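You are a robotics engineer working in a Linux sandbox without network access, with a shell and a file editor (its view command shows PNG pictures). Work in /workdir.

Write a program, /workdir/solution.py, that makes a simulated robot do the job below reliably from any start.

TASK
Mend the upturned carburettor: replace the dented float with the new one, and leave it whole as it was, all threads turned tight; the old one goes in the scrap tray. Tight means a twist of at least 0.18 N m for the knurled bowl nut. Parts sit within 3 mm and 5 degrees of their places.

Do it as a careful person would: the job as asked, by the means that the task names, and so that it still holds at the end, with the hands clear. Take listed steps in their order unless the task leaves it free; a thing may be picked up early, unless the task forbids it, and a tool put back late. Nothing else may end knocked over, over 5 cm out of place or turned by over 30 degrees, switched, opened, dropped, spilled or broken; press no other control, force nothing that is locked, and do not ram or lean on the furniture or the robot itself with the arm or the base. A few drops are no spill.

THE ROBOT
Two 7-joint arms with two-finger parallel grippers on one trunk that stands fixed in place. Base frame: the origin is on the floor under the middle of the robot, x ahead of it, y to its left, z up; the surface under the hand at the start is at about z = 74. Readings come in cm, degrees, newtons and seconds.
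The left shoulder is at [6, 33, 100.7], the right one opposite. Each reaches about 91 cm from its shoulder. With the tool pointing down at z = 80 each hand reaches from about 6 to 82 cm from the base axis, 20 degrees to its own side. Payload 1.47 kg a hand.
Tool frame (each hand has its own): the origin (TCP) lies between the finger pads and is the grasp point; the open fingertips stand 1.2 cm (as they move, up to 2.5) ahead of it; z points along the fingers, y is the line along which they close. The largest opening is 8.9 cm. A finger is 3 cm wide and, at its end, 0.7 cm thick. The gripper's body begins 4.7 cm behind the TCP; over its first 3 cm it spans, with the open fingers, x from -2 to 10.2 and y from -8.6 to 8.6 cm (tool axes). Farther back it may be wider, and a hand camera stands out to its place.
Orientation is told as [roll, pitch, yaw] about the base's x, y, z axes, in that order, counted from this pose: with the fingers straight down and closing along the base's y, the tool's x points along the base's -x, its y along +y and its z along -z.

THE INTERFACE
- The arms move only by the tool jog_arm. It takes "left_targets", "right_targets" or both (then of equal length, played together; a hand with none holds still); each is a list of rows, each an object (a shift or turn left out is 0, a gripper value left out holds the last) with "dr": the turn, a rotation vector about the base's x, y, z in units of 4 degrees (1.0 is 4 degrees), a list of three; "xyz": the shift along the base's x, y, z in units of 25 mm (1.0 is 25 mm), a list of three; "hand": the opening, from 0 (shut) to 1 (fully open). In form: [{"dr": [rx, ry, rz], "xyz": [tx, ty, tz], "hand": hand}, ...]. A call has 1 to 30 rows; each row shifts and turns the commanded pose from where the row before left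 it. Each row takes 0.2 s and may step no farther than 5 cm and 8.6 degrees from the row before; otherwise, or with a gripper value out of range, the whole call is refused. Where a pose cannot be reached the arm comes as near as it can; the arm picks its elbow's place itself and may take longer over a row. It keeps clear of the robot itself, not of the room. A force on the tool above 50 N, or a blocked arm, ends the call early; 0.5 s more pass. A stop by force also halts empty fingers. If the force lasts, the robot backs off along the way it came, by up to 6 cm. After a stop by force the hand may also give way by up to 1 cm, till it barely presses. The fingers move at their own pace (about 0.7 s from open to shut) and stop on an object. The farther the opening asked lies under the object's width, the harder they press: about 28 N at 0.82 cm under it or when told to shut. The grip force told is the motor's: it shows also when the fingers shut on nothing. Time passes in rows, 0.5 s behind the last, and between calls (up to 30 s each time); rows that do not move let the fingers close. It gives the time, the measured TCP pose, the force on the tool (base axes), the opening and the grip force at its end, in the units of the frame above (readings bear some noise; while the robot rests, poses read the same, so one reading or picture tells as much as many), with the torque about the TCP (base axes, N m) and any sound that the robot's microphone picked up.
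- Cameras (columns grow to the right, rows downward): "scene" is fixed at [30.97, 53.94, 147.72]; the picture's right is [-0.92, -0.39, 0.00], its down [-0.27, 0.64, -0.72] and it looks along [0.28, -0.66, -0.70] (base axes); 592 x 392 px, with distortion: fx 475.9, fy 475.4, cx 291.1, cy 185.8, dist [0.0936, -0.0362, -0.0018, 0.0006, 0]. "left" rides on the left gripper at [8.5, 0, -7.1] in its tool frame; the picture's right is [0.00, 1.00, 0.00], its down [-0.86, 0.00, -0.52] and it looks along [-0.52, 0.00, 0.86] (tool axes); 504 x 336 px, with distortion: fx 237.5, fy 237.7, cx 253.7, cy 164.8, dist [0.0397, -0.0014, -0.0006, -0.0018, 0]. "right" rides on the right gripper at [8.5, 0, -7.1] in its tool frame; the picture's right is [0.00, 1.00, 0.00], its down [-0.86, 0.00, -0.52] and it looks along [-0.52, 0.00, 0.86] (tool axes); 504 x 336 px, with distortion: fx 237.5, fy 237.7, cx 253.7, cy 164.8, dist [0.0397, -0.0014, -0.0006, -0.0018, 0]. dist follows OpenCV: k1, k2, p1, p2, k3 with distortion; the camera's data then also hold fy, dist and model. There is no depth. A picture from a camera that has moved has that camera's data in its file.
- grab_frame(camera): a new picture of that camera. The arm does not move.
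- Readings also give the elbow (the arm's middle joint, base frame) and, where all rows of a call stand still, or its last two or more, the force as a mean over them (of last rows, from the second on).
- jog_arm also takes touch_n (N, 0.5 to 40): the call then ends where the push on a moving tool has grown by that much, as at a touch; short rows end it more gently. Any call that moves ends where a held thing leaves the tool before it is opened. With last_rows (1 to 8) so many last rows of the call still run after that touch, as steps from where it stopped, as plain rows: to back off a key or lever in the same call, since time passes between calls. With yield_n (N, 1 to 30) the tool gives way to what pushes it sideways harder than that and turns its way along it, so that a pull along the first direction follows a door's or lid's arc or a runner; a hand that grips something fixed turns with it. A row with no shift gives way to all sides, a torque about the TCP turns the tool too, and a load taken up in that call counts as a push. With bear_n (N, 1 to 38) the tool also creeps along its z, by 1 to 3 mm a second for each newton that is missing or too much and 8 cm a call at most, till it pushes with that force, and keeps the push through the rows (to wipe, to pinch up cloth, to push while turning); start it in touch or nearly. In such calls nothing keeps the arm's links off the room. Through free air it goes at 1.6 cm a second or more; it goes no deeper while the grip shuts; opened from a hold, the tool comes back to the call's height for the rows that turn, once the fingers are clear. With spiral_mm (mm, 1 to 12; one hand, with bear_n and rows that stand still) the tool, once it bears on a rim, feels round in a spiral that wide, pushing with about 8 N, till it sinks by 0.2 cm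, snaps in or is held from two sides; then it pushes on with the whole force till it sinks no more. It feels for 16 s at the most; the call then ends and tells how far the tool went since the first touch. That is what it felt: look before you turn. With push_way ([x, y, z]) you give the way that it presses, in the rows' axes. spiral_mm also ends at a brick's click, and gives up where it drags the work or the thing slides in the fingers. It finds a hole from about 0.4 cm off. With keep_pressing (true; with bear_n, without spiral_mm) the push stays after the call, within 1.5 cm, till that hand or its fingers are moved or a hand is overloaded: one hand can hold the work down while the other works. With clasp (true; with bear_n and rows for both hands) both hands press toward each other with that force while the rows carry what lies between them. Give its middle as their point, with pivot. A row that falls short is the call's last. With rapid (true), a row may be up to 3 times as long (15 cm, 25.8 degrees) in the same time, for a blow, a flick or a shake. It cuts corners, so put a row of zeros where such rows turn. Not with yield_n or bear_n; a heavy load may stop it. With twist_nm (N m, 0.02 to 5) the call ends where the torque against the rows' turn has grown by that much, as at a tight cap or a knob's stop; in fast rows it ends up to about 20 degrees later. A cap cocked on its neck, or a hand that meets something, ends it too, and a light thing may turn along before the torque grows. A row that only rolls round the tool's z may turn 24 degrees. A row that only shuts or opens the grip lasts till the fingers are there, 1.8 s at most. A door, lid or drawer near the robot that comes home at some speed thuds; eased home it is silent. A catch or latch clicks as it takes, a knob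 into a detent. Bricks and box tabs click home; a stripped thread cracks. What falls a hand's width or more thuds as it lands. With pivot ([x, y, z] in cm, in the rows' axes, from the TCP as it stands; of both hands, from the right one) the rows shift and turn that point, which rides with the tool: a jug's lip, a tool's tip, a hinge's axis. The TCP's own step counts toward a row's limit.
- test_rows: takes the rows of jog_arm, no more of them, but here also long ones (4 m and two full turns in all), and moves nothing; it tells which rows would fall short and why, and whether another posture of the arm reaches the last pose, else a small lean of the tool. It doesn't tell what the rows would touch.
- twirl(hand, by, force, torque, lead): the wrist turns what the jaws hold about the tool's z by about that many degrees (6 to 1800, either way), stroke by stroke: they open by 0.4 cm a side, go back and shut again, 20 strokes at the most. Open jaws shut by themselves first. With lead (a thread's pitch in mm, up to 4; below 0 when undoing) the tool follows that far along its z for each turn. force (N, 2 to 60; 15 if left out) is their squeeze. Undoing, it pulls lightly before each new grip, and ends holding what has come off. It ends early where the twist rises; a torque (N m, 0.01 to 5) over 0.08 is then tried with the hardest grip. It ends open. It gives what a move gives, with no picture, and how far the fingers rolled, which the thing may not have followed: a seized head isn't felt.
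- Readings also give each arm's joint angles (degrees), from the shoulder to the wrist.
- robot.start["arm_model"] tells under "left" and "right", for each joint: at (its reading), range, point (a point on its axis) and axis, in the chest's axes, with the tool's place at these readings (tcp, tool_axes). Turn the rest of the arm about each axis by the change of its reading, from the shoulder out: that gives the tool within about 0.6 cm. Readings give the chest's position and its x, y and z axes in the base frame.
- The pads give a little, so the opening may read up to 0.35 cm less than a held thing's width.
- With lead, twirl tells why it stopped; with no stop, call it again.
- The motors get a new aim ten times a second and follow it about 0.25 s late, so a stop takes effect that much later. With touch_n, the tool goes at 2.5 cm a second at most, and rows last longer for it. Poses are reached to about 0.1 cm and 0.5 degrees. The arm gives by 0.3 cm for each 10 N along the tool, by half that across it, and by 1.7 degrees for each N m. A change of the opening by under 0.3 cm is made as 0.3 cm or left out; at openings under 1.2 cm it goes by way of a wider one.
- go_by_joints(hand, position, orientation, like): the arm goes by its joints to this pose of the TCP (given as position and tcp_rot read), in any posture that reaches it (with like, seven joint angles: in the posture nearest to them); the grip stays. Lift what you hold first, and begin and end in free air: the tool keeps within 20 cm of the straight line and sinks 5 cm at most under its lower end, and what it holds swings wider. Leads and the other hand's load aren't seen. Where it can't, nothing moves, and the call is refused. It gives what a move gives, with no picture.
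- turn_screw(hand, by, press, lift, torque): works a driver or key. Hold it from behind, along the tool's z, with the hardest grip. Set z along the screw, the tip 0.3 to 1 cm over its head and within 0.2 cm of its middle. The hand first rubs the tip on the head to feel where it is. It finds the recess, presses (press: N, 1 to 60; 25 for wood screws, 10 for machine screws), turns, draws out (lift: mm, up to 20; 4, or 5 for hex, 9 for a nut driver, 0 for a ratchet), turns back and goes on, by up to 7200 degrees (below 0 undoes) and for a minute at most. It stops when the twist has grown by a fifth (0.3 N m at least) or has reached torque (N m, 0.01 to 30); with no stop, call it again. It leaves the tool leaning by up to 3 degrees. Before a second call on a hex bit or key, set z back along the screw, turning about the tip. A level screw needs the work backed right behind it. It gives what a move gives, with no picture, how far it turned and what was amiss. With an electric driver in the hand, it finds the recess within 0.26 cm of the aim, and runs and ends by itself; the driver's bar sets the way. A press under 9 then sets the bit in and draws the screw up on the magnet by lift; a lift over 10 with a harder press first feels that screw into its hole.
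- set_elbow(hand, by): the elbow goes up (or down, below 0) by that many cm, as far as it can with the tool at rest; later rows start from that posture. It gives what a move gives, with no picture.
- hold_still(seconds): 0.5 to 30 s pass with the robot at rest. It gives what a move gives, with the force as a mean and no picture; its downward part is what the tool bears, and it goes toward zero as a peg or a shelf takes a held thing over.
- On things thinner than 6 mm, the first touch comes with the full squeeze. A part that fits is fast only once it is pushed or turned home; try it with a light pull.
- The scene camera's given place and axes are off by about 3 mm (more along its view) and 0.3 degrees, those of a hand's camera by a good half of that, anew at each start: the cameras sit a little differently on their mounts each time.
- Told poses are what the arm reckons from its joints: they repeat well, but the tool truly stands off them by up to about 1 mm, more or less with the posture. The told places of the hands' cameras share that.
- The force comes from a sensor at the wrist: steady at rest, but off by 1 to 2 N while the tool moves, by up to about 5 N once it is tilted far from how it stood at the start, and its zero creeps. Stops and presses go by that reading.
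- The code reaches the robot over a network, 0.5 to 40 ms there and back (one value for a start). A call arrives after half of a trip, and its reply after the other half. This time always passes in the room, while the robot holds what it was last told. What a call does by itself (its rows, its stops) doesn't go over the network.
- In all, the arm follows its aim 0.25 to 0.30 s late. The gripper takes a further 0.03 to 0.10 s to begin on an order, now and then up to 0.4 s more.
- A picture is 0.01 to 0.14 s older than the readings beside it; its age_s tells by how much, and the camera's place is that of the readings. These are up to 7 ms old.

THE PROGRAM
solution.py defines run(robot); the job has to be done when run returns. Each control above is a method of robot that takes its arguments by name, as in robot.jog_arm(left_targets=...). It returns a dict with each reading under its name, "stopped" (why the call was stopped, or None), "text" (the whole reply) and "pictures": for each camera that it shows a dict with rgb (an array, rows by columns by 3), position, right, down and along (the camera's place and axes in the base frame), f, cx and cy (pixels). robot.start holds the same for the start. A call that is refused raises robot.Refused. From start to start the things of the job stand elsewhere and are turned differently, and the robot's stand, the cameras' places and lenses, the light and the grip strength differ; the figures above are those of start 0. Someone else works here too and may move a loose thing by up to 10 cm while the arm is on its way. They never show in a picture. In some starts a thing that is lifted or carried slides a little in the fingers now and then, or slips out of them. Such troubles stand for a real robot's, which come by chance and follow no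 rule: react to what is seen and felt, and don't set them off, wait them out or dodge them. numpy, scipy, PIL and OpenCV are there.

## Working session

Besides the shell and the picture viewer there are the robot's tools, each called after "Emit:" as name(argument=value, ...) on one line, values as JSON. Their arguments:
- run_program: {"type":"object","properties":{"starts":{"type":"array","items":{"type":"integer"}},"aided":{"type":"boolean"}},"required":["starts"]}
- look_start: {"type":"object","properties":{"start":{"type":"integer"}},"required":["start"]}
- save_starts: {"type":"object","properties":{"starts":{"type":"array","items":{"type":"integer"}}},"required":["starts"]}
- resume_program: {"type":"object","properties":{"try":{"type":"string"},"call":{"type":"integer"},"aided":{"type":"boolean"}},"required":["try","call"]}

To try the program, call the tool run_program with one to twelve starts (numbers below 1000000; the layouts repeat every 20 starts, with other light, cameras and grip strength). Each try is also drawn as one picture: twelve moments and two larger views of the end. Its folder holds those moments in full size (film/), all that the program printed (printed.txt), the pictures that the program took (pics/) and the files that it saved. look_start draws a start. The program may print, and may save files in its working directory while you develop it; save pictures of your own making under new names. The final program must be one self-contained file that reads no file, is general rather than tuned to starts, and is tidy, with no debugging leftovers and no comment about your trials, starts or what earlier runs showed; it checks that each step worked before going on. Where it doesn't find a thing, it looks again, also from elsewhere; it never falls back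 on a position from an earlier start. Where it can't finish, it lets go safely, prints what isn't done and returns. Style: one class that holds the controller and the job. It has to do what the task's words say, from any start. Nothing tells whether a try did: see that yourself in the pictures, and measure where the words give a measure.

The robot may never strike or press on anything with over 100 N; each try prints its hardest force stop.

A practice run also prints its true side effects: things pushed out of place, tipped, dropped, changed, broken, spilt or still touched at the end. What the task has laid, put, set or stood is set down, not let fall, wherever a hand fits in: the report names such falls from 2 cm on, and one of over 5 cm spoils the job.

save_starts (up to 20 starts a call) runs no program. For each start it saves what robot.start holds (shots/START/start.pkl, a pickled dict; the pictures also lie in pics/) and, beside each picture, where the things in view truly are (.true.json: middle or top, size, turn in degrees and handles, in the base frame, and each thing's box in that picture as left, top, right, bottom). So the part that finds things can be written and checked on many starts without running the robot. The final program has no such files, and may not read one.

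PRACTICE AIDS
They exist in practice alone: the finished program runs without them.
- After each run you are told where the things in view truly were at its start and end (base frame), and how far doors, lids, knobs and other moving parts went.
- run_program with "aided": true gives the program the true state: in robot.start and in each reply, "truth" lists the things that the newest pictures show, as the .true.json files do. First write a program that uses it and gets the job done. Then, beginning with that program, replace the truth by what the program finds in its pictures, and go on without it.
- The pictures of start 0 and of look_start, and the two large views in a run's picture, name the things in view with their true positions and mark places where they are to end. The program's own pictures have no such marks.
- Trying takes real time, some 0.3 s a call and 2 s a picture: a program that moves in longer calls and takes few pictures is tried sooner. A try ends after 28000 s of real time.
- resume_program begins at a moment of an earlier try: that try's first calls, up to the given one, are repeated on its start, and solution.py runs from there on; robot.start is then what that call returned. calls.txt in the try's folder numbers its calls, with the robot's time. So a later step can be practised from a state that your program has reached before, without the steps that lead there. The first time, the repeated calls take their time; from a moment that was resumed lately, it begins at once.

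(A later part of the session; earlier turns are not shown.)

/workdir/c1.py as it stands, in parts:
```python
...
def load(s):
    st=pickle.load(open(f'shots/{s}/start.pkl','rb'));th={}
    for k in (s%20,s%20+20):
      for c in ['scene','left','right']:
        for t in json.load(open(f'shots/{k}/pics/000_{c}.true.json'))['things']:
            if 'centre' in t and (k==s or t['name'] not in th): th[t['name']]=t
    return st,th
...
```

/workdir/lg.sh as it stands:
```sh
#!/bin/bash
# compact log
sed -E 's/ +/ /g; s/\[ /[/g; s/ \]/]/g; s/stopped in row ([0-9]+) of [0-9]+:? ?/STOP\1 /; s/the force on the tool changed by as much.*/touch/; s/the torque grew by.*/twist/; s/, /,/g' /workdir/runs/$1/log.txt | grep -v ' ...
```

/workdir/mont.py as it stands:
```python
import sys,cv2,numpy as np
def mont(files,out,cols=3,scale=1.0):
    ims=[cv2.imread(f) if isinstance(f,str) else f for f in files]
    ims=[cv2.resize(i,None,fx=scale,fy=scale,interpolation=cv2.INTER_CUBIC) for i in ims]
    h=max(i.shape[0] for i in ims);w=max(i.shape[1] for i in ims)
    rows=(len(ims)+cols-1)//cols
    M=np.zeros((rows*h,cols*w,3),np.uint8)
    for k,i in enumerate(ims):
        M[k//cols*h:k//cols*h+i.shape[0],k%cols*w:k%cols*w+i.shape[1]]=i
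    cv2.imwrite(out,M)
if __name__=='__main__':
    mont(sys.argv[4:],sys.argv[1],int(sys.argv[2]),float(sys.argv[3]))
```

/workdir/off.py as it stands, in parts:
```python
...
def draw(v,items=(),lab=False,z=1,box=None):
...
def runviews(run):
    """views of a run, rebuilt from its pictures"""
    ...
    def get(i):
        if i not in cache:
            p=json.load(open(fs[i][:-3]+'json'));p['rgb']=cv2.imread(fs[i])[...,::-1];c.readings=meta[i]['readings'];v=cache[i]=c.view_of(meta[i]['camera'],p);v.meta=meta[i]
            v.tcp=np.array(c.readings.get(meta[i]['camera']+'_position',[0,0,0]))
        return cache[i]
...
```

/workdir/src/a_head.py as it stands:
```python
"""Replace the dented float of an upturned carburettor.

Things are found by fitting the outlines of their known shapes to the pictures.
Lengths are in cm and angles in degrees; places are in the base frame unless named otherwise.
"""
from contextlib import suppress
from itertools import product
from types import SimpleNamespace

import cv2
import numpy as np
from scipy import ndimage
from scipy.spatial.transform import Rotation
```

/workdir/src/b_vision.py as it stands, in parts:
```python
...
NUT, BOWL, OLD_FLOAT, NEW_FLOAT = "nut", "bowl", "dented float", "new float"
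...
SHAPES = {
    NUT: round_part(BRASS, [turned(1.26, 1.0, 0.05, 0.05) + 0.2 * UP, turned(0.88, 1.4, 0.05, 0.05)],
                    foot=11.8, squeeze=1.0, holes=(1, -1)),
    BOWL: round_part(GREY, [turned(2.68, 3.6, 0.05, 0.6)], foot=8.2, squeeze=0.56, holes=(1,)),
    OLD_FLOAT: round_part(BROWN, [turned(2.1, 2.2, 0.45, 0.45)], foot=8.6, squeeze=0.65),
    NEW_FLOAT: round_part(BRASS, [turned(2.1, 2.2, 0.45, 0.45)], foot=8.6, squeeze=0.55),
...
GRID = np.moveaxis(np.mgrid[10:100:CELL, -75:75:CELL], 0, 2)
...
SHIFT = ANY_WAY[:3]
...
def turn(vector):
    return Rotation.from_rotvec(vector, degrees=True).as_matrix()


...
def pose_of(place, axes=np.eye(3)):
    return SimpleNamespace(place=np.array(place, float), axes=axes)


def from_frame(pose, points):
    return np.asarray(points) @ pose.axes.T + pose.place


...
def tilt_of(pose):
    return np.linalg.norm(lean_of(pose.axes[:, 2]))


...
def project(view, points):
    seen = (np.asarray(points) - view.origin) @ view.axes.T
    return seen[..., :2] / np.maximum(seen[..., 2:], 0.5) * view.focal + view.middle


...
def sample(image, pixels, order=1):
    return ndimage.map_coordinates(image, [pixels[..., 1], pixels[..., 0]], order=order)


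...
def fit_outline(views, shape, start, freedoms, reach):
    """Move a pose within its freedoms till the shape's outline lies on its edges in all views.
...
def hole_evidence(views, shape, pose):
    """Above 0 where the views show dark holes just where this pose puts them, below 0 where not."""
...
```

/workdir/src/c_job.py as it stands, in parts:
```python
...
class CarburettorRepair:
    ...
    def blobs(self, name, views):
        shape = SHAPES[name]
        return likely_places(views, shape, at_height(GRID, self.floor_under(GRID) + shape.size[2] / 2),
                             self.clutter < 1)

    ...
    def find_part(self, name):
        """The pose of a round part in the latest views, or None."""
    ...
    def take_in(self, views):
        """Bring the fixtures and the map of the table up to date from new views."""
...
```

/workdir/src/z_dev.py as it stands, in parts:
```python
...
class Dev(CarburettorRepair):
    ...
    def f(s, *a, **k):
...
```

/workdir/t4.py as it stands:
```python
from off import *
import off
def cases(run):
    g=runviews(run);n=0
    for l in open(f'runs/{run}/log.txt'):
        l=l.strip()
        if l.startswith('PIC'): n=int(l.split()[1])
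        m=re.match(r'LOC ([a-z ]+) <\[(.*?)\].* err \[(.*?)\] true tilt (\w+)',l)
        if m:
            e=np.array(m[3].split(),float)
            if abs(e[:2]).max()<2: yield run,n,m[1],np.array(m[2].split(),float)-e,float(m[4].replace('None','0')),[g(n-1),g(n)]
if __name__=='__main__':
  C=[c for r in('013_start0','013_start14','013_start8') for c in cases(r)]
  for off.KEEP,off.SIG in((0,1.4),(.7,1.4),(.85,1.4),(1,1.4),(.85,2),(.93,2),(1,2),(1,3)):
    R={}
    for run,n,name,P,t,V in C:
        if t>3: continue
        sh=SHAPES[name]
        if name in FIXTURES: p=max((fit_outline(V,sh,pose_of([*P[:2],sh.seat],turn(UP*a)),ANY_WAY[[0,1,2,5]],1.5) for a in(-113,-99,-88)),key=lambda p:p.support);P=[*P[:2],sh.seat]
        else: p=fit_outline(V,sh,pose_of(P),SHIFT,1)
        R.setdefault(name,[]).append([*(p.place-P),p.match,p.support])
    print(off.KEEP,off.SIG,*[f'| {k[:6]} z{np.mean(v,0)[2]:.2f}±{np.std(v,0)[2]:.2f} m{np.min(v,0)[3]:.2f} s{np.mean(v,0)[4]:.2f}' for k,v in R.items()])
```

View /workdir/runs/014_start26/film.png

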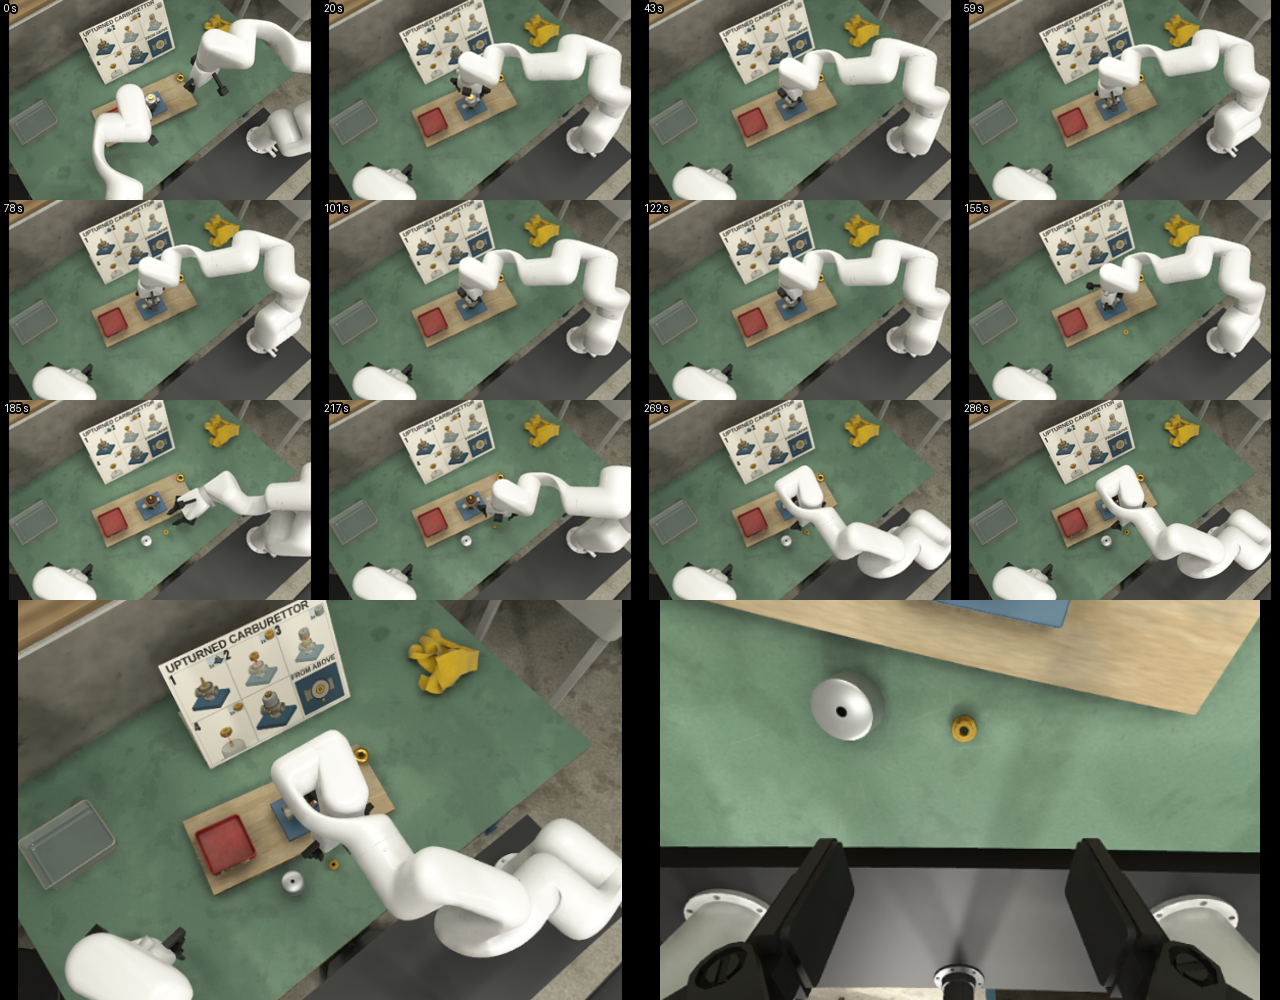

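```bash
cd /workdir && ./lg.sh 014_start26 | awk '/right_elbow/{n++} n>=1' | grep -v '^ *[<>]\|^ *!!\|LOC' | sed 's/F \[.*\] M//' | cut -c1-260 | head -64; ./lg.sh 014_start47 | grep -B12 -A12 -m1 '!! look_round' | sed 's/F \[.*\] M//' | cut -c1-260; python - <<'E'
import pickle,numpy as np
for r in('014_start26','014_start47'):
  m=pickle.load(open(f'/workdir/runs/{r}/meta.pkl','rb'))
  for i,x in enumerate(m[2:18]): R=x['readings'];print(i+2,R['right_position'],R['right_tcp_rot'],R['right_joint angles'],R['right_elbow'])
  print(R['left_position'],R['left_tcp_rot'],R['left_joint angles'])
E
```

```text
right_elbow: [15.29,-25.8,128.1]
right hand out of reach,approached as far as the arm can: row 1
chest position: [-0.01,0.01,100.7]
chest axes: [[1.0,0.0,0.0],[0.0,1.0,0.0],[0.0,0.0,1.0]]
 J 177.2/481 r 12 [35.51 -0.46 94.63 0. -0.3 -222.1]  0.0 w 8.89 0.0 j [20,88] e 130 
 J 180.0/488 r 11 [35.46 -0.45 94.66 0. 0.2 -42.1]  0.0 w 8.89 0.0 j [28,-92] e 130 
 J 184.7/494 r 11 [34.69 -4.27 94.5 -0.3 54.1 -102.5]  -0.11 w 4.08 0.0 j [31,-115] e 129 
 J 187.4/498 r 11 [34.73 -4.28 78.4 -0.3 54.1 -102.4]  -0.1 w 4.08 0.0 j [29,-161] e 129 
 J 191.2/506 r 8 {'touch_n': 5} [35.09 -1.85 76.76 0.4 53.9 -101.8]  -0.07 w 4.08 0.1 j [31,-165] e 128 
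 J 192.2/508 r 1 [35.08 -1.84 76.76 0.5 53.9 -101.8]  -0.07 w 2.6 27.9 j [31,-165] e 128 
 J 194.5/514 r 9 {'touch_n': 7} [35.14 -1.88 80.22 0.5 53.9 -101.7]  -0.09 w 2.6 27.6 j [31,-158] e 129 
 J 196.2/523 r 5 [35.07 -1.87 94.56 0.4 53.8 -101.8]  -0.09 w 2.6 28.2 j [32,-116] e 130 
 J 199.5/532 r 14 [32.73 -4.17 94.61 0. -36.3 -35.9]  0.02 w 2.6 28.1 j [27,-64] e 130 
 J 201.9/538 r 9 [32.7 -4.21 81.21 -0.1 -36.2 -35.9]  0.0 w 2.6 27.7 j [26,-40] e 129 
 J 203.7/542 r 6 {'touch_n': 4} [32.87 -4.26 78.42 -0.1 -36.2 -35.9]  0.05 w 2.6 27.8 j [27,-35] e 128 
 J 206.3/547 r 29 {'touch_n': 2} [32.87 -4.32 76.88 -0.1 -36.2 -36.]  0.03 w 2.6 27.9 j [28,-32] e 127 stopped in row 10 (right hand): touch
 J 207.2/549 r 1 [32.87 -4.32 76.88 -0.1 -36.2 -36.]  0.04 w 3.56 0.1 j [28,-32] e 127 
 J 208.2/550 r 2 [31.64 -3.44 78.82 0. -36.2 -35.9]  0.05 w 3.56 0.1 j [28,-34] e 128 
 J 210.0/553 r 6 [31.66 -3.46 94.6 -0.1 -36.1 -35.9]  0.05 w 3.56 0.0 j [27,-63] e 130 
 J 211.9/556 r 7 [34.57 -5.61 94.64 0.1 0.1 -45.9]  0.0 w 8.84 0.1 j [26,-94] e 130 
 J 214.9/561 r 12 [34.55 -5.47 94.62 0.1 -0.1 -226.2]  0.01 w 8.84 0.1 j [5,81] e 130 
 J 218.8/572 r 2 [34.43 -5.31 94.62 0.1 -0.1 -217.3]  0.0 w 4.16 0.0 j [6,73] e 130 
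 J 221.4/578 r 10 [34.39 -5.27 80.35 0. -0.1 -216.8]  0.01 w 4.16 0.0 j [5,85] e 130 
 J 226.3/592 r 8 {'touch_n': 5} [34.45 -5.31 77.43 -0.1 0. -217.3]  0.01 w 4.16 0.2 j [7,91] e 129 
 J 227.3/594 r 1 [34.45 -5.31 77.42 -0.1 -0.1 -217.3]  0.0 w 2.52 24.3 j [7,91] e 129 
 J 229.7/602 r 9 {'touch_n': 7} [34.48 -5.25 80.92 -0.1 0. -217.3]  0.0 w 2.52 23.9 j [5,84] e 130 
 J 231.3/611 r 5 [34.41 -5.33 94.61 0. -0.1 -217.3]  0.0 w 2.52 25.1 j [4,72] e 130 
 J 235.0/624 r 16 [34.75 -2.27 94.67 -0.1 63.2 -112.4]  -0.14 w 2.52 24.2 j [54,15] e 130 
 J 237.4/632 r 9 [34.76 -2.29 80.75 -0.1 63.1 -112.6]  -0.19 w 2.52 25.0 j [51,3] e 119 
 J 239.2/639 r 6 {'touch_n': 4} [34.8 -2.28 77.98 -0.1 63.2 -112.1]  -0.11 w 2.52 24.3 j [46,-1] e 116 
 J 241.8/648 r 29 {'touch_n': 2} [34.73 -2.25 76.45 -0.2 63.1 -112.1]  -0.11 w 2.52 24.5 j [42,-4] e 115 stopped in row 11 (right hand): touch
 J 243.2/652 r 1 [34.73 -2.25 76.44 -0.2 63.1 -112.1]  -0.11 w 3.64 0.1 j [42,-4] e 115 
 J 244.1/654 r 2 [33.97 -4.22 77.55 -0.1 63.1 -112.1]  -0.14 w 3.64 0.1 j [38,-8] e 116 
 J 245.9/657 r 6 [33.96 -4.34 94.55 -0.1 63.2 -112.2]  -0.16 w 3.64 0.0 j [33,15] e 130 
 J 249.2/666 r 14 [35.43 -0.39 94.54 -0.3 -0.1 -42.2]  0.01 w 8.89 0.0 j [62,83] e 125 
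 J 251.5/672 r 11 [35.38 -0.56 94.6 -0.4 0.3 -178.9]  0.01 w 8.89 0.1 j [96,175] e 113 ['right hand out of reach,approached as far as the arm can: row 7 (row 7: joint 6,7 at its end (1 is at the shoulder); short by 0.1 cm and 3.0 degrees)']
 J 253.6/675 r 8 [35.4 -0.6 94.59 -0.4 0.2 -178.9]  0.01 w 8.89 0.1 j [95,175] e 113 
 J 254.4/677 r 1 [35.4 -0.6 94.59 -0.4 0.2 -178.9]  0.01 w 8.89 0.0 j [95,175] e 113 
 J 255.1/678 r 1 [35.4 -0.6 94.59 -0.4 0.2 -178.9]  0.01 w 8.89 0.0 j [95,175] e 113 
 J 255.9/681 r 5 [35.34 -0.67 94.58 -0.4 0.2 -179.4]  0.01 w 8.89 0.1 j [96,176] e 113 ['right hand out of reach,approached as far as the arm can: row 1 (row 1: joint 6,7 at its end (1 is at the shoulder); short by 0.1 cm and 14.0 degrees)']
 J 258.1/686 r 8 [35.35 -0.67 94.58 -0.4 0.2 -179.4]  0.01 w 8.89 0.0 j [96,176] e 113 
 J 258.8/688 r 1 [35.35 -0.67 94.58 -0.4 0.2 -179.4]  0.01 w 8.89 0.0 j [96,176] e 113 
 J 259.6/690 r 1 [35.35 -0.67 94.58 -0.4 0.2 -179.4]  0.01 w 8.89 0.0 j [96,176] e 113 
 J 260.3/693 r 7 [35.4 -0.74 94.47 -0.4 0.2 -179.4]  0.01 w 8.89 0.0 j [96,175] e 113 ['right hand out of reach,approached as far as the arm can: row 1 (row 1: joint 6,7 at its end (1 is at the shoulder); short by 2.1 cm and 7.0 degrees)']
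 J 262.5/699 r 8 [35.39 -0.74 94.48 -0.4 0.2 -179.4]  0.01 w 8.89 0.0 j [96,175] e 113 
 J 263.2/702 r 1 [35.39 -0.74 94.48 -0.4 0.2 -179.4]  0.01 w 8.89 0.1 j [96,175] e 113 
 J 264.0/704 r 1 [35.42 -0.74 94.58 -0.4 0.2 -179.4]  0.01 w 8.89 0.2 j [95,176] e 113 
 J 264.8/706 r 7 [35.41 -0.74 94.57 -0.4 0.2 -179.4]  0.0 w 8.89 0.1 j [96,176] e 113 ['right hand out of reach,approached as far as the arm can: row 1 (row 1: joint 6,7 at its end (1 is at the shoulder); short by 2.1 cm and 7.0 degrees)']
 J 266.9/711 r 8 [35.42 -0.74 94.57 -0.4 0.2 -179.4]  0.01 w 8.89 0.0 j [96,176] e 113 
 J 267.7/712 r 1 [35.41 -0.74 94.56 -0.4 0.2 -179.4]  0.0 w 8.89 0.1 j [96,176] e 113 
 J 268.4/714 r 1 [35.41 -0.74 94.57 -0.4 0.2 -179.4]  0.0 w 8.89 0.0 j [96,176] e 113 
 J 269.2/716 r 8 [35.4 -0.74 94.57 -0.8 0.5 -179.9]  0.0 w 8.89 0.0 j [96,176] e 113 ['right hand out of reach,approached as far as the arm can: row 1 (row 1: joint 6,7 at its end (1 is at the shoulder); short by 0.1 cm and 7.0 degrees)']
 J 271.4/722 r 8 [35.41 -0.75 94.57 -0.8 0.5 -179.9]  0.0 w 8.89 0.0 j [96,176] e 113 
 J 272.1/725 r 1 [35.41 -0.75 94.57 -0.8 0.5 -179.9]  0.0 w 8.89 0.0 j [96,176] e 113 
 J 272.9/727 r 1 [35.41 -0.75 94.57 -0.8 0.5 -179.9]  0.0 w 8.89 0.0 j [96,176] e 113 
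 J 273.6/729 r 8 [35.34 -0.83 94.57 -0.8 0.5 -179.9]  0.01 w 8.89 0.1 j [96,176] e 113 ['right hand out of reach,approached as far as the arm can: row 1 (row 1: joint 6,7 at its end (1 is at the shoulder); short by 0.1 cm and 7.0 degrees)']
 J 275.8/734 r 8 [35.34 -0.82 94.57 -0.8 0.5 -179.9]  0.01 w 8.89 0.0 j [96,176] e 113 
 J 276.5/735 r 1 [35.34 -0.82 94.57 -0.8 0.5 -179.9]  0.01 w 8.89 0.0 j [96,176] e 113 
 J 277.3/737 r 1 [35.34 -0.82 94.57 -0.8 0.5 -179.9]  0.0 w 8.89 0.0 j [96,176] e 113 
 J 278.1/739 r 7 [35.43 -0.9 94.57 -0.8 0.5 -180.4]  0.0 w 8.89 0.1 j [96,176] e 113 ['right hand out of reach,approached as far as the arm can: row 1 (row 1: joint 6,7 at its end (1 is at the shoulder); short by 2.1 cm and 7.0 degrees)']
 J 280.2/742 r 8 [35.43 -0.89 94.57 -0.8 0.5 -180.4]  0.0 w 8.89 0.0 j [96,176] e 113 
 J 281.0/744 r 1 [35.42 -0.89 94.57 -0.8 0.5 -180.4]  0.0 w 8.89 0.0 j [96,176] e 113 
 J 281.7/746 r 1 [35.42 -0.89 94.57 -0.8 0.5 -180.4]  0.0 w 8.89 0.1 j [96,176] e 113 
 J 282.5/748 r 7 [35.43 -0.91 94.56 -1.1 0.8 -180.4]  0.0 w 8.89 0.1 j [96,175] e 113 ['right hand out of reach,approached as far as the arm can: row 1 (row 1: joint 6,7 at its end (1 is at the shoulder); short by 2.1 cm and 7.0 degrees)']
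> park 
 > set_down [15] 
 < first_feasible [39.97 11.28 77.63 0. -36. -88.01]
 J 296.9/765 r 5 [40.71 -9.49 94.71 0.3 62.9 -236.4]  0.07 w 5.35 14.3 j [-47,103] e 117 
 J 302.1/783 r 23 [40.09 11.39 94.58 0.5 -36.1 -88.4]  0.02 w 5.35 14.0 j [47,-24] e 113 
 J 304.5/790 r 9 [40.02 11.46 81.69 0. -35.9 -88.1]  0.0 w 5.35 14.0 j [41,-16] e 111 
 J 306.2/795 r 6 {'touch_n': 4} [40.01 11.27 78.75 0. -36. -88.1]  0.04 w 5.35 14.5 j [40,-15] e 110 
 J 308.7/802 r 29 {'touch_n': 2} [40. 11.26 77.41 0. -35.9 -88.1]  0.02 w 5.35 14.2 j [40,-14] e 110 stopped in row 10 (right hand): touch
 J 309.7/804 r 1 [40. 11.26 77.4 0. -35.9 -88.1]  -0.01 w 6.48 0.1 j [40,-14] e 110 
 J 311.2/807 r 4 [39.88 13.99 81.21 0. -35.9 -88.1]  0.01 w 6.48 0.1 j [48,-19] e 108 
> locate bowl 
 J 313.3/810 r 5 [39.68 13.76 91.8 0.3 -36.1 -88.1]  0.04 w 6.48 0.1 j [57,-29] e 108 ['right hand out of reach,approached as far as the arm can: row 5 (row 5: the arm is stretched; short by 2.8 cm and 0.0 degrees)']
 !! look_round RuntimeError('the right hand was stopped or fell short')
!! locate RuntimeError('the right hand was stopped or fell short')
> let_go 
 J 315.4/813 r 8 [39.68 13.76 91.79 0.3 -36.1 -88.1]  0.05 w 6.48 0.1 j [57,-29] e 108 
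 J 316.9/815 r 1 [39.68 13.76 91.8 0.3 -36.1 -88.1]  0.05 w 7.49 0.1 j [57,-29] e 108 
 J 318.1/816 r 2 [39.53 13.6 93.12 0.4 -35.9 -88.2]  0.01 w 7.49 0.0 j [58,-30] e 108 ['right hand out of reach,approached as far as the arm can: row 2 (row 2: the arm is stretched; short by 1.5 cm and 0.0 degrees)']
> locate bowl 
 J 319.0/818 r 1 [39.33 13.36 94.5 0.5 -35.8 -88.1]  -0.03 w 7.49 0.1 j [58,-31] e 108 
 J 321.7/822 r 10 [39.79 10.24 94.58 0.3 0. -38.]  -0.01 w 8.88 0.0 j [2,-72] e 125 
 J 324.7/827 r 12 [39.96 10.4 94.48 0.2 0. -218.3]  -0.01 w 8.88 0.1 j [27,97] e 127 
 < find_part <[40.02 9.55 76.68] ax[0.03 -1. 0.] m0.63 s1.40>
LOC bowl <[40.02 9.55 76.68] ax[0.03 -1. 0.] m0.63 s1.40> tilt 90 err [0.02 -0.15 -0.02] true tilt 90 stand <[57.62 0.14 76.6] ax[0. 0. 1.] m0.51 s1.04>
> pick_up bowl 
2 [35.77, -15.83, 111.61] [-0.1, 0.1, 0.0] [64.2, -28.4, -24.7, 116.2, -11.5, 90.1, -137.9] [3.71, -42.68, 128.71]
3 [49.81, -3.01, 94.58] [-0.1, 0.3, 124.5] [12.4, 13.7, 24.3, 104.8, -6.6, 62.8, 94.6] [16.8, -28.39, 128.01]
4 [49.8, -3.05, 94.6] [0.1, -0.2, -55.7] [-4.2, 16.5, 43.0, 104.7, -12.7, 63.5, -81.0] [18.2, -30.32, 127.7]
5 [49.77, -2.75, 93.41] [0.1, 0.0, -145.3] [7.1, 15.3, 30.5, 105.6, -8.9, 61.3, 6.3] [17.7, -28.92, 127.81]
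6 [49.82, -2.95, 94.59] [-0.1, 0.0, -55.7] [0.0, 15.8, 38.2, 104.4, -10.8, 63.6, -82.3] [17.89, -29.8, 127.81]
7 [49.85, -2.96, 94.6] [-0.1, -0.3, 124.5] [18.8, 13.1, 16.9, 104.8, -4.0, 62.6, 92.7] [16.41, -27.8, 128.08]
8 [49.77, -2.77, 91.69] [-0.1, 0.2, -145.3] [9.0, 16.0, 28.1, 107.4, -8.7, 58.5, 6.1] [18.01, -28.59, 127.59]
9 [35.51, -0.46, 94.63] [0.0, -0.3, 137.9] [20.4, -5.0, 26.6, 125.4, 2.9, 59.0, 87.5] [7.19, -30.09, 130.3]
10 [35.46, -0.45, 94.66] [0.0, 0.2, -42.1] [27.9, -4.8, 19.4, 125.5, 2.0, 59.1, -91.6] [7.4, -30.32, 130.31]
11 [34.73, -4.28, 78.4] [-0.3, 54.1, -102.4] [28.6, 7.8, 2.3, 154.6, 120.6, 43.2, -161.3] [13.91, -28.41, 129.01]
12 [34.57, -5.61, 94.64] [0.1, 0.1, -45.9] [25.5, -13.4, 17.3, 134.0, 4.8, 58.9, -94.2] [3.61, -32.42, 130.41]
13 [34.55, -5.47, 94.62] [0.1, -0.1, 133.8] [4.9, -15.7, 36.7, 133.5, 10.9, 59.8, 81.2] [1.91, -30.19, 130.0]
14 [34.39, -5.27, 80.35] [0.0, -0.1, 143.2] [5.2, 4.5, 38.7, 143.7, -5.1, 32.9, 84.9] [12.1, -29.21, 129.6]
15 [35.43, -0.39, 94.54] [-0.3, -0.1, -42.2] [61.7, 25.8, -19.6, 87.8, -171.1, -68.3, 82.8] [15.72, -18.7, 124.91]
16 [35.42, -0.9, 94.57] [-1.2, 0.8, 179.6] [96.1, 67.0, -99.5, 98.3, -113.0, -94.7, 175.1] [8.3, -6.01, 113.01]
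[32.93, 39.92, 106.01] [0.2, -0.1, -165.7] [-6.3, -39.8, -5.7, 135.6, -3.5, 84.2, 3.9]
2 [36.75, -13.47, 115.13] [0.0, 0.0, 0.1] [58.1, -21.2, -19.4, 106.2, -6.9, 93.9, -140.5] [4.3, -38.99, 129.8]
3 [57.79, -0.31, 94.6] [0.0, 0.1, 122.1] [17.9, 30.3, 19.4, 80.9, -10.3, 70.6, 96.2] [23.59, -25.5, 123.49]
4 [57.84, -0.35, 94.61] [0.1, 0.1, -57.9] [-1.5, 37.9, 48.5, 79.9, -28.4, 74.7, -73.9] [26.79, -29.6, 121.69]
5 [57.44, -0.01, 93.44] [-0.2, -0.1, -147.2] [8.2, 33.2, 33.2, 82.2, -18.4, 70.2, 10.5] [25.12, -27.28, 122.81]
6 [57.84, -0.29, 94.61] [0.1, 0.0, -57.6] [2.5, 35.4, 41.8, 80.2, -23.8, 73.2, -76.6] [25.99, -28.61, 122.28]
7 [57.72, -0.41, 94.65] [-0.2, -0.3, 122.1] [23.0, 29.1, 12.2, 81.7, -5.9, 69.7, 93.6] [22.79, -24.7, 123.81]
8 [57.52, 0.04, 91.72] [0.1, 0.2, -147.4] [13.6, 32.1, 25.3, 84.3, -14.4, 66.6, 8.6] [24.5, -26.21, 122.98]
9 [41.06, 0.04, 94.6] [0.1, 0.2, 133.5] [7.3, 4.4, 37.0, 116.4, -3.2, 60.2, 92.3] [12.0, -29.09, 129.59]
10 [41.09, 0.01, 94.61] [0.0, -0.2, -46.8] [1.9, 4.7, 42.4, 116.4, -3.8, 60.2, -87.1] [12.09, -29.2, 129.59]
11 [37.78, 1.96, 78.54] [0.0, 54.0, 148.4] [-50.9, -57.9, 116.4, 125.4, -3.4, 38.3, 107.9] [-6.79, -9.8, 114.3]
12 [40.89, 4.86, 94.59] [0.1, -0.1, -42.6] [-13.8, 23.1, 69.5, 107.9, -24.0, 65.6, -73.0] [20.0, -31.41, 126.9]
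13 [41.0, 4.98, 94.57] [-0.1, -0.1, 137.5] [9.0, 12.8, 41.4, 108.3, -9.4, 62.2, 96.6] [15.7, -27.91, 128.39]
14 [41.64, 3.72, 80.2] [0.3, -17.7, 105.9] [7.9, 22.4, 34.2, 126.1, 8.4, 28.4, 106.1] [20.61, -27.99, 126.11]
15 [41.06, 0.59, 94.51] [0.0, 0.2, 134.1] [9.8, 5.1, 35.0, 115.7, -3.6, 60.2, 92.4] [12.28, -28.92, 129.51]
16 [40.93, 0.47, 94.64] [0.3, -0.2, -46.3] [-3.3, 5.4, 48.5, 116.2, -5.0, 60.0, -86.1] [12.49, -29.39, 129.49]
17 [40.95, 0.41, 79.77] [-0.1, -0.1, -46.4] [4.4, 23.0, 40.0, 124.2, -23.0, 40.2, -73.5] [20.91, -28.49, 126.09]
[33.07, 40.04, 106.0] [0.1, -0.2, -165.5] [-0.3, -40.0, -10.0, 135.3, -6.3, 84.4, 7.2]
```

```bash
cd /workdir && cat > t8.py <<'E'
from off import *
import sys
TN = {NUT: 'knurled bowl nut', BOWL: 'float bowl', OLD_FLOAT: 'dented float', NEW_FLOAT: 'new float'}
def finds(run):
    """every find_part call of a run: name, views, things, truth"""
    g=runviews(run);V=[0,1,2];c=g.c;c.bare=np.zeros(GRID.shape[:2],bool);c.clutter=np.zeros(GRID.shape[:2]);c.things={};c.take_in([g(i) for i in V]);pend=None
    for l in open(f'runs/{run}/log.txt'):
        l=l.strip()
        if l.startswith('> look_round'): pend=[]
        if l.startswith('PIC') and 'scene' not in l and int(l.split()[1])>2:
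            n=int(l.split()[1])
            if pend is not None:
                pend.append(n)
                if len(pend)==2: V=pend;pend=None;c.take_in([g(i) for i in V])
            else: V=V+[n]
        if l.startswith('> find_part'):
            name=l[12:].strip();m=g.meta[V[-1]];c.views=[g(i) for i in V]
            for k in TN: c.things.pop(k,None)
            c.things.update({k:pose_of(*p) for k,p in m['things'].items() if k in TN})
            t=[g.meta[i]['truth'].get(TN[name]) for i in V];t=[x for x in t if x]
            yield c,name,V,(t[-1] if t else None)
if __name__=='__main__':
  ims=[]
  for run in sys.argv[2:]:
    for c,name,V,t in finds(run):
        t0=time.time();p=c.find_part(name);sh=SHAPES[name]
        s=f"{run} {V} {name} true {t and (t['centre'],t['tilt'])}"
        bad=bool(t)
        if p:
            rv=fit_outline(c.views,sh,pose_of(p.place,p.axes@turn([180,0,0])),SHIFT,.6);fw=fit_outline(c.views,sh,p,SHIFT,.6)
            s+=f" tilt {tilt_of(p):.0f} err {p.place-t['centre'] if t else p.place} m {p.match:.2f} s {fw.support:.2f}/{rv.support:.2f} h {hole_evidence(c.views,sh,fw):.2f}/{hole_evidence(c.views,sh,rv):.2f}"
            bad=not t or abs(tilt_of(p)-t['tilt'])>8 or abs(p.place-t['centre']).max()>.4
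        print(s,'BAD'*bad,f'{time.time()-t0:.1f}s')
        if eval(sys.argv[1]) and (t or p): ims+=[cv2.resize(draw(v,[(sh,p or pose_of(t['centre']))],z=3,box=int(v.focal[0]*sh.size[0]*.9/np.linalg.norm(v.origin-(p.place if p else t['centre']))),lab=l),(200,200)) for l in(0,1) for v in (c.views*2)[:3]]
  if ims: mont(ims[:54],'v/f.png',6)
E
python t8.py "t and t['tilt']>5" 014_start26 014_start47
```

```text
Traceback (most recent call last):
  File "/workdir/t8.py", line 33, in <module>
    print(s,'BAD'*bad,f'{time.time()-t0:.1f}s')
            ~~~~~^~~~
TypeError: can't multiply sequence by non-int of type 'numpy.bool'
```

View /workdir/v/f.png

```text
The path /workdir/v/f.png does not exist. Please provide a valid path.
```

```bash
cd /workdir && sed -i "s/'BAD'\*bad/'BAD'*bool(bad)/" t8.py && python t8.py "t and t['tilt']>5 and len(V)==3 or bad" 014_start26 014_start47
```

```text
014_start26 [0, 1, 2] new float true ([52.6, -23.4, 76.9], 0) tilt 0 err [-0.15 -0.35  0.  ] m 0.91 s 2.72/2.72 h 0.00/0.00  2.1s
014_start26 [3, 4] nut true ([49.9, -2.7, 88.3], 0) tilt 0 err [-0.12 -0.09  0.  ] m 0.42 s 1.23/1.23 h 0.13/0.13  0.5s
014_start26 [3, 4, 5] nut true ([49.9, -2.7, 88.3], 0) tilt 0 err [-0.11 -0.07  0.  ] m 0.72 s 1.95/1.95 h 0.25/0.21  3.1s
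014_start26 [6, 7] bowl true ([49.8, -2.7, 85.8], 0) tilt 0 err [-0.06 -0.03  0.  ] m 0.59 s 1.24/1.21 h -0.31/0.00  1.5s
014_start26 [6, 7, 8] bowl true ([49.8, -2.7, 85.8], 0) tilt 0 err [-0.05 -0.04  0.  ] m 0.68 s 1.95/1.75 h -0.55/0.00  1.9s
014_start26 [9, 10] nut true ([35.5, -0.4, 74.7], 0) tilt 0 err [-0.04 -0.03 -0.  ] m 0.77 s 1.67/1.67 h 0.78/0.44  1.2s
014_start26 [9, 10, 11] nut true ([35.5, -0.4, 74.7], 0) tilt 0 err [-0.05  0.   -0.  ] m 0.81 s 2.47/2.47 h 1.20/0.75  2.1s
014_start26 [12, 13] nut true ([34.6, -5.4, 75.3], 90) tilt 90 err [-0.08 -0.05 -0.04] m 0.81 s 1.58/1.32 h -0.50/-0.50  2.3s
014_start26 [12, 13, 14] nut true ([34.6, -5.4, 75.3], 90) tilt 90 err [-0.09 -0.04 -0.05] m 0.80 s 2.40/1.91 h -0.58/-0.66  3.0s
014_start47 [0, 1, 2] new float true ([59.2, -15.1, 76.9], 0) tilt 0 err [ 0.19 -0.38  0.  ] m 0.95 s 2.84/2.84 h 0.00/0.00  2.7s
014_start47 [3, 4] nut true ([57.5, 0.0, 88.3], 0) tilt 0 err [-0.01 -0.01  0.  ] m 0.65 s 1.57/1.57 h 0.19/0.22  0.4s
014_start47 [3, 4, 5] nut true ([57.5, 0.0, 88.3], 0) tilt 0 err [-0.01 -0.02  0.  ] m 0.77 s 2.35/2.35 h 0.46/0.22  4.5s
014_start47 [6, 7] bowl true ([57.6, 0.0, 85.8], 0) tilt 0 err [-0.06  0.01  0.  ] m 0.73 s 1.52/1.47 h -0.13/0.00  2.0s
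014_start47 [6, 7, 8] bowl true ([57.6, 0.0, 85.8], 0) tilt 0 err [-0.07 -0.01  0.  ] m 0.73 s 2.23/2.09 h -0.41/0.00  1.5s
014_start47 [9, 10] nut true ([41.1, 0.0, 74.7], 0) tilt 0 err [-0.09  0.03 -0.  ] m 0.63 s 1.56/1.56 h 1.03/0.73  1.2s
014_start47 [9, 10, 11] nut true ([41.1, 0.0, 74.7], 0) tilt 0 err [-0.04  0.02 -0.  ] m 0.83 s 2.40/2.40 h 1.46/0.99  1.4s
014_start47 [12, 13] nut true ([41.2, 5.0, 75.3], 90) tilt 90 err [-0.02  0.03 -0.04] m 0.78 s 1.62/1.25 h -0.25/-0.25  0.7s
014_start47 [12, 13, 14] nut true ([41.2, 5.0, 75.3], 90) tilt 90 err [-0.03  0.03 -0.04] m 0.82 s 2.42/2.02 h 0.02/-0.20  1.1s
014_start47 [15, 16] nut true ([41.0, 0.5, 74.7], 180) tilt 0 err [-0.01 -0.05 -0.  ] m 0.75 s 1.70/1.70 h 1.09/1.00 BAD 1.0s
014_start47 [15, 16, 17] nut true ([41.0, 0.5, 74.7], 180) tilt 180 err [-0.01 -0.03 -0.  ] m 0.81 s 2.53/2.53 h 1.60/1.50  1.3s
014_start47 [18, 19] bowl true ([41.0, -10.0, 75.8], 0) tilt 0 err [-0.03  0.01 -0.  ] m 0.62 s 1.35/1.30 h 1.26/0.00  2.0s
014_start47 [18, 19, 20] bowl true ([41.0, -10.0, 75.8], 0) tilt 0 err [ 0.04 -0.08 -0.  ] m 0.61 s 1.78/1.69 h 1.94/0.00  2.3s
014_start47 [21, 22] bowl true ([40.0, 9.7, 76.7], 90) tilt 90 err [ 0.    0.02 -0.02] m 0.68 s 1.54/1.40 h 0.00/0.00  0.6s
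014_start47 [21, 22, 23] bowl true ([40.0, 9.7, 76.7], 90) tilt 90 err [ 0.01  0.09 -0.02] m 0.77 s 2.26/2.20 h 0.00/-0.25  1.4s
014_start47 [24, 25] bowl true ([38.1, -9.5, 75.8], 180) tilt 132 err [-0.03  0.2   1.14] m 0.45 s 0.94/0.88 h 0.00/-0.50 BAD 1.3s
014_start47 [27, 28] nut true ([41.0, 0.5, 74.7], 180) tilt 0 err [-0.04 -0.04 -0.  ] m 0.77 s 1.72/1.72 h 1.05/0.96 BAD 1.1s
014_start47 [27, 28, 29] nut true ([41.0, 0.5, 74.7], 180) tilt 0 err [ 0.03 -0.03 -0.  ] m 0.84 s 2.59/2.59 h 1.37/1.29 BAD 1.7s
014_start47 [30, 31] nut true ([41.0, 5.4, 75.3], 90) tilt 91 err [-0.03 -0.01 -0.04] m 0.82 s 1.73/1.41 h -0.25/-0.25  1.1s
014_start47 [30, 31, 32] nut true ([41.0, 5.4, 75.3], 90) tilt 90 err [-0.04  0.01 -0.04] m 0.92 s 2.66/2.31 h -0.29/-0.50  1.9s
014_start47 [33, 34] nut true ([40.9, 0.8, 74.7], 0) tilt 0 err [ 0.   -0.04 -0.  ] m 0.68 s 1.61/1.61 h 1.03/0.72  1.3s
014_start47 [33, 34, 35] nut true ([40.9, 0.8, 74.7], 0) tilt 0 err [ 0.01 -0.04 -0.  ] m 0.80 s 2.38/2.38 h 1.58/0.64  1.8s
014_start47 [36, 37] bowl true ([34.6, -6.8, 75.8], 180) tilt 133 err [-0.1   0.24  1.13] m 0.42 s 0.92/0.87 h 0.00/-0.50 BAD 0.9s
014_start47 [38, 39] bowl true ([34.6, -6.8, 75.8], 180) tilt 180 err [-0.03  0.04  0.  ] m 0.60 s 1.23/1.21 h 0.00/-0.50  1.1s
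014_start47 [38, 39, 40] bowl true ([34.6, -6.8, 75.8], 180) tilt 180 err [-0.01  0.04  0.  ] m 0.60 s 1.82/1.73 h 0.00/-0.75  1.8s
014_start47 [41, 42] bowl true ([41.1, -9.7, 76.7], 90) tilt 91 err [-0.07  0.03  0.  ] m 0.76 s 1.61/1.52 h 0.00/-0.25  2.0s
014_start47 [41, 42, 43] bowl true ([41.1, -9.7, 76.7], 90) tilt 91 err [-0.09  0.08  0.  ] m 0.74 s 2.13/1.93 h -0.11/-0.25  3.0s
014_start47 [44, 45] bowl true ([40.9, 11.1, 75.8], 0) tilt 0 err [-0.07  0.04 -0.  ] m 0.68 s 1.42/1.36 h 1.38/0.00  1.2s
014_start47 [44, 45, 46] bowl true ([40.9, 11.1, 75.8], 0) tilt 0 err [-0.09  0.06 -0.  ] m 0.68 s 2.02/1.78 h 2.04/0.00  1.6s
```

View /workdir/v/f.png

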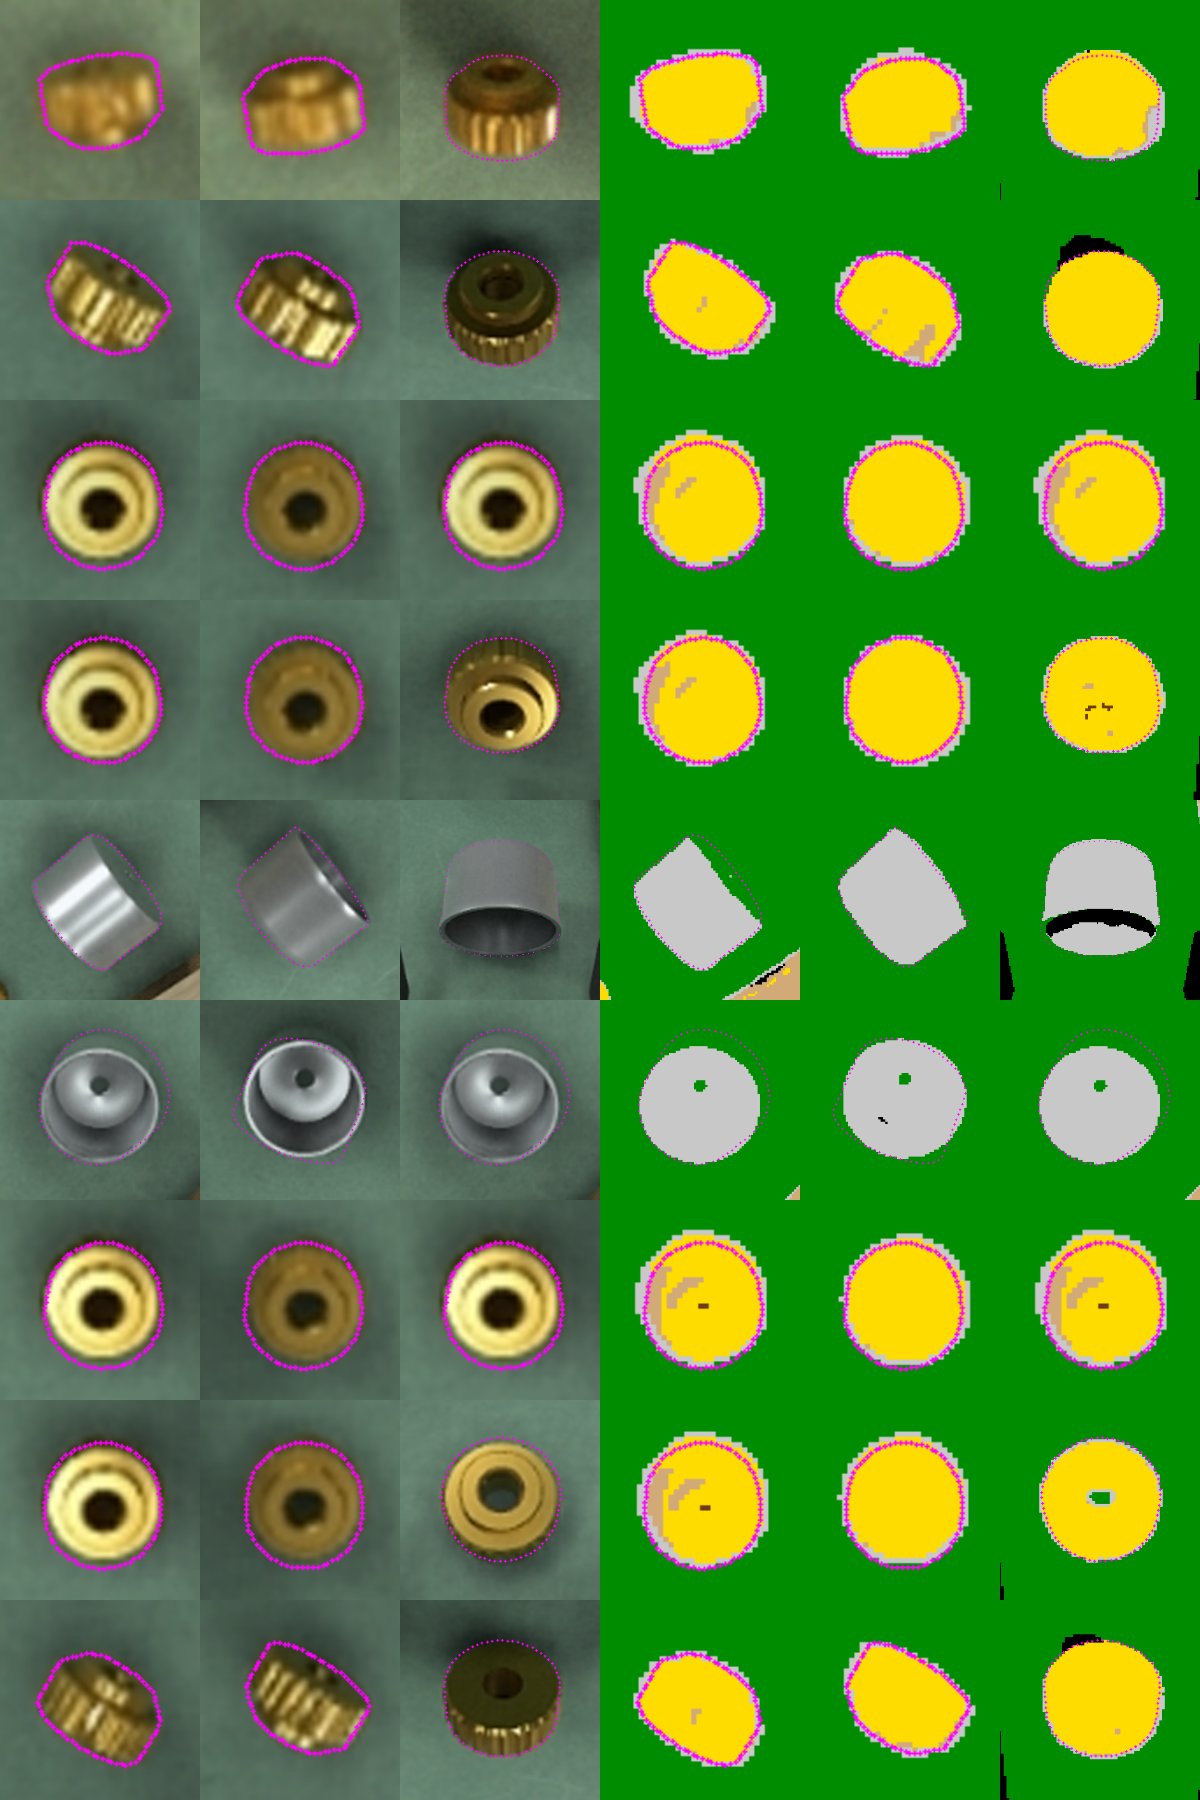

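```bash
cd /workdir && cat > t9.py <<'E'
from t8 import *
from t4 import cases
D=[];sh=SHAPES[NUT]
for run in('014_start26','014_start47'):
    for c,name,V,t in finds(run):
        if name==NUT and t['centre'][2]<80 and t['tilt'] in(0,180) and len(V)==3: D+=[(t['tilt'],t['centre'],list(c.views))]
        if name==BOWL and t['tilt']==180:
            print(V,t['centre'],c.blobs(name,c.views))
            for s in [*c.blobs(name,c.views)[:1],t['centre']]:
              for a in(0,180):
                f=fit_outline(c.views,SHAPES[BOWL],pose_of(s,turn([a,0,0])),SHIFT,1.5);print('  ',a,f.place,f.match,f.support)
for r in('013_start0','013_start14'):
    D+=[(t,P,V) for run,n,name,P,t,V in cases(r) if name==NUT and P[2]<80]
def ring(v,p,r,z):
    a=np.radians(np.arange(0,360,10));return sample(v.rgb.max(2),project(v,from_frame(p,np.c_[r*np.cos(a),r*np.sin(a),0*a+z])))
for t,P,V in D:
    U,F=[fit_outline(V,sh,pose_of(P,turn([a,0,0])),SHIFT,.6) for a in(0,180)]
    o=[]
    for a,b in((.3,.55),(.35,.55),(.38,.5)):
        o.append(np.array([ring(v,F,a,-.7).mean()/ring(v,F,b,-.7).mean()-ring(v,U,a,.7).mean()/ring(v,U,b,.7).mean() for v in V]))
    def rough(v):
        L=np.log([ring(v,U,r,.7)+4 for r in np.linspace(.6,1.08,9)]);L=ndimage.gaussian_filter1d(L,1,axis=1,mode='wrap')
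        dip=np.minimum(np.maximum.accumulate(L),np.maximum.accumulate(L[::-1])[::-1])-L
        return dip.max(0).mean()*10
    print(t,*o,'dip',np.array([rough(v) for v in V]),'z',round(U.place[2]-74.7,2))
E
python t9.py
```

```text
[24, 25] [38.1, -9.5, 75.8] [[ 38.   -9.5  75.8]
 [ 48.5 -61.   75.8]
 [ 70.5 -12.   75.8]
 [ 73.5  -4.   75.8]]
   0 [38.09 -9.48 76.47] 0.5852125645797653 1.1945250126483802
   180 [38.09 -9.48 76.01] 0.6030985057592341 1.2273594029799564
   0 [38.09 -9.48 76.47] 0.5852125391808687 1.194524955629956
   180 [38.09 -9.48 76.01] 0.6030985228675958 1.2273594170117523
[36, 37] [34.6, -6.8, 75.8] [[ 34.5  -6.5  75.8]
 [ 48.5 -60.5  75.8]
 [ 70.5 -11.5  75.8]
 [ 73.5  -4.5  75.8]]
   0 [34.59 -6.81 76.45] 0.5429228746745086 1.2582034116371472
   180 [34.58 -6.8  75.99] 0.5597812148919191 1.2988720841689252
   0 [34.59 -6.81 76.45] 0.5429230119374177 1.2582036504193186
   180 [34.58 -6.8  75.99] 0.5597812489224174 1.298872221312624
[38, 39] [34.6, -6.8, 75.8] [[34.5 -7.  75.8]
 [19.  44.  75.8]
 [89.  -3.  75.8]
 [71.5 -6.  75.8]]
   0 [34.57 -6.76 76.39] 0.5754870033025566 1.205798701067929
   180 [34.57 -6.76 75.94] 0.5950182558324489 1.2334651566149037
   0 [34.57 -6.76 76.39] 0.5754870478227097 1.20579868968305
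   180 [34.57 -6.76 75.94] 0.595018330618075 1.2334652149991856
[38, 39, 40] [34.6, -6.8, 75.8] [[34.  -6.5 75.8]
 [19.  44.  75.8]
 [89.  -3.  75.8]
 [71.5 -6.  75.8]]
   0 [34.6  -6.77 76.42] 0.5794360972519592 1.7345170055458539
   180 [34.59 -6.76 76.  ] 0.6014180362736126 1.821408841669716
   0 [34.6  -6.77 76.42] 0.5794361098651415 1.7345169527562494
   180 [34.59 -6.76 76.  ] 0.6014179536163387 1.8214086573516792
0 [0.15 0.12 0.15] [0.1  0.09 0.14] [0.08 0.06 0.13] dip [0.01 0.   0.02] z -0.08
0 [0.31 0.28 0.12] [0.25 0.24 0.28] [0.21 0.21 0.37] dip [0.03 0.02 0.02] z 0.07
180 [ 0.05 -0.03 -0.33] [ 0.06 -0.05 -0.4 ] [ 0.08 -0.06 -0.34] dip [1.5  0.19 2.9 ] z -0.45
180 [ 0.1   0.24 -0.08] [ 0.15  0.23 -0.1 ] [ 0.17  0.21 -0.13] dip [1.41 0.33 2.16] z -0.23
0 [0.24 0.15 0.65] [0.23 0.18 0.67] [0.22 0.19 0.63] dip [0.03 0.01 0.01] z -0.09
0.0 [0.33 0.26] [0.26 0.27] [0.2  0.25] dip [0.03 0.01] z -0.21
180.0 [0.11 0.  ] [ 0.12 -0.01] [ 0.11 -0.01] dip [1.27 0.17] z -0.53
0.0 [0.18 0.19] [0.16 0.17] [0.13 0.14] dip [0. 0.] z 0.17
```

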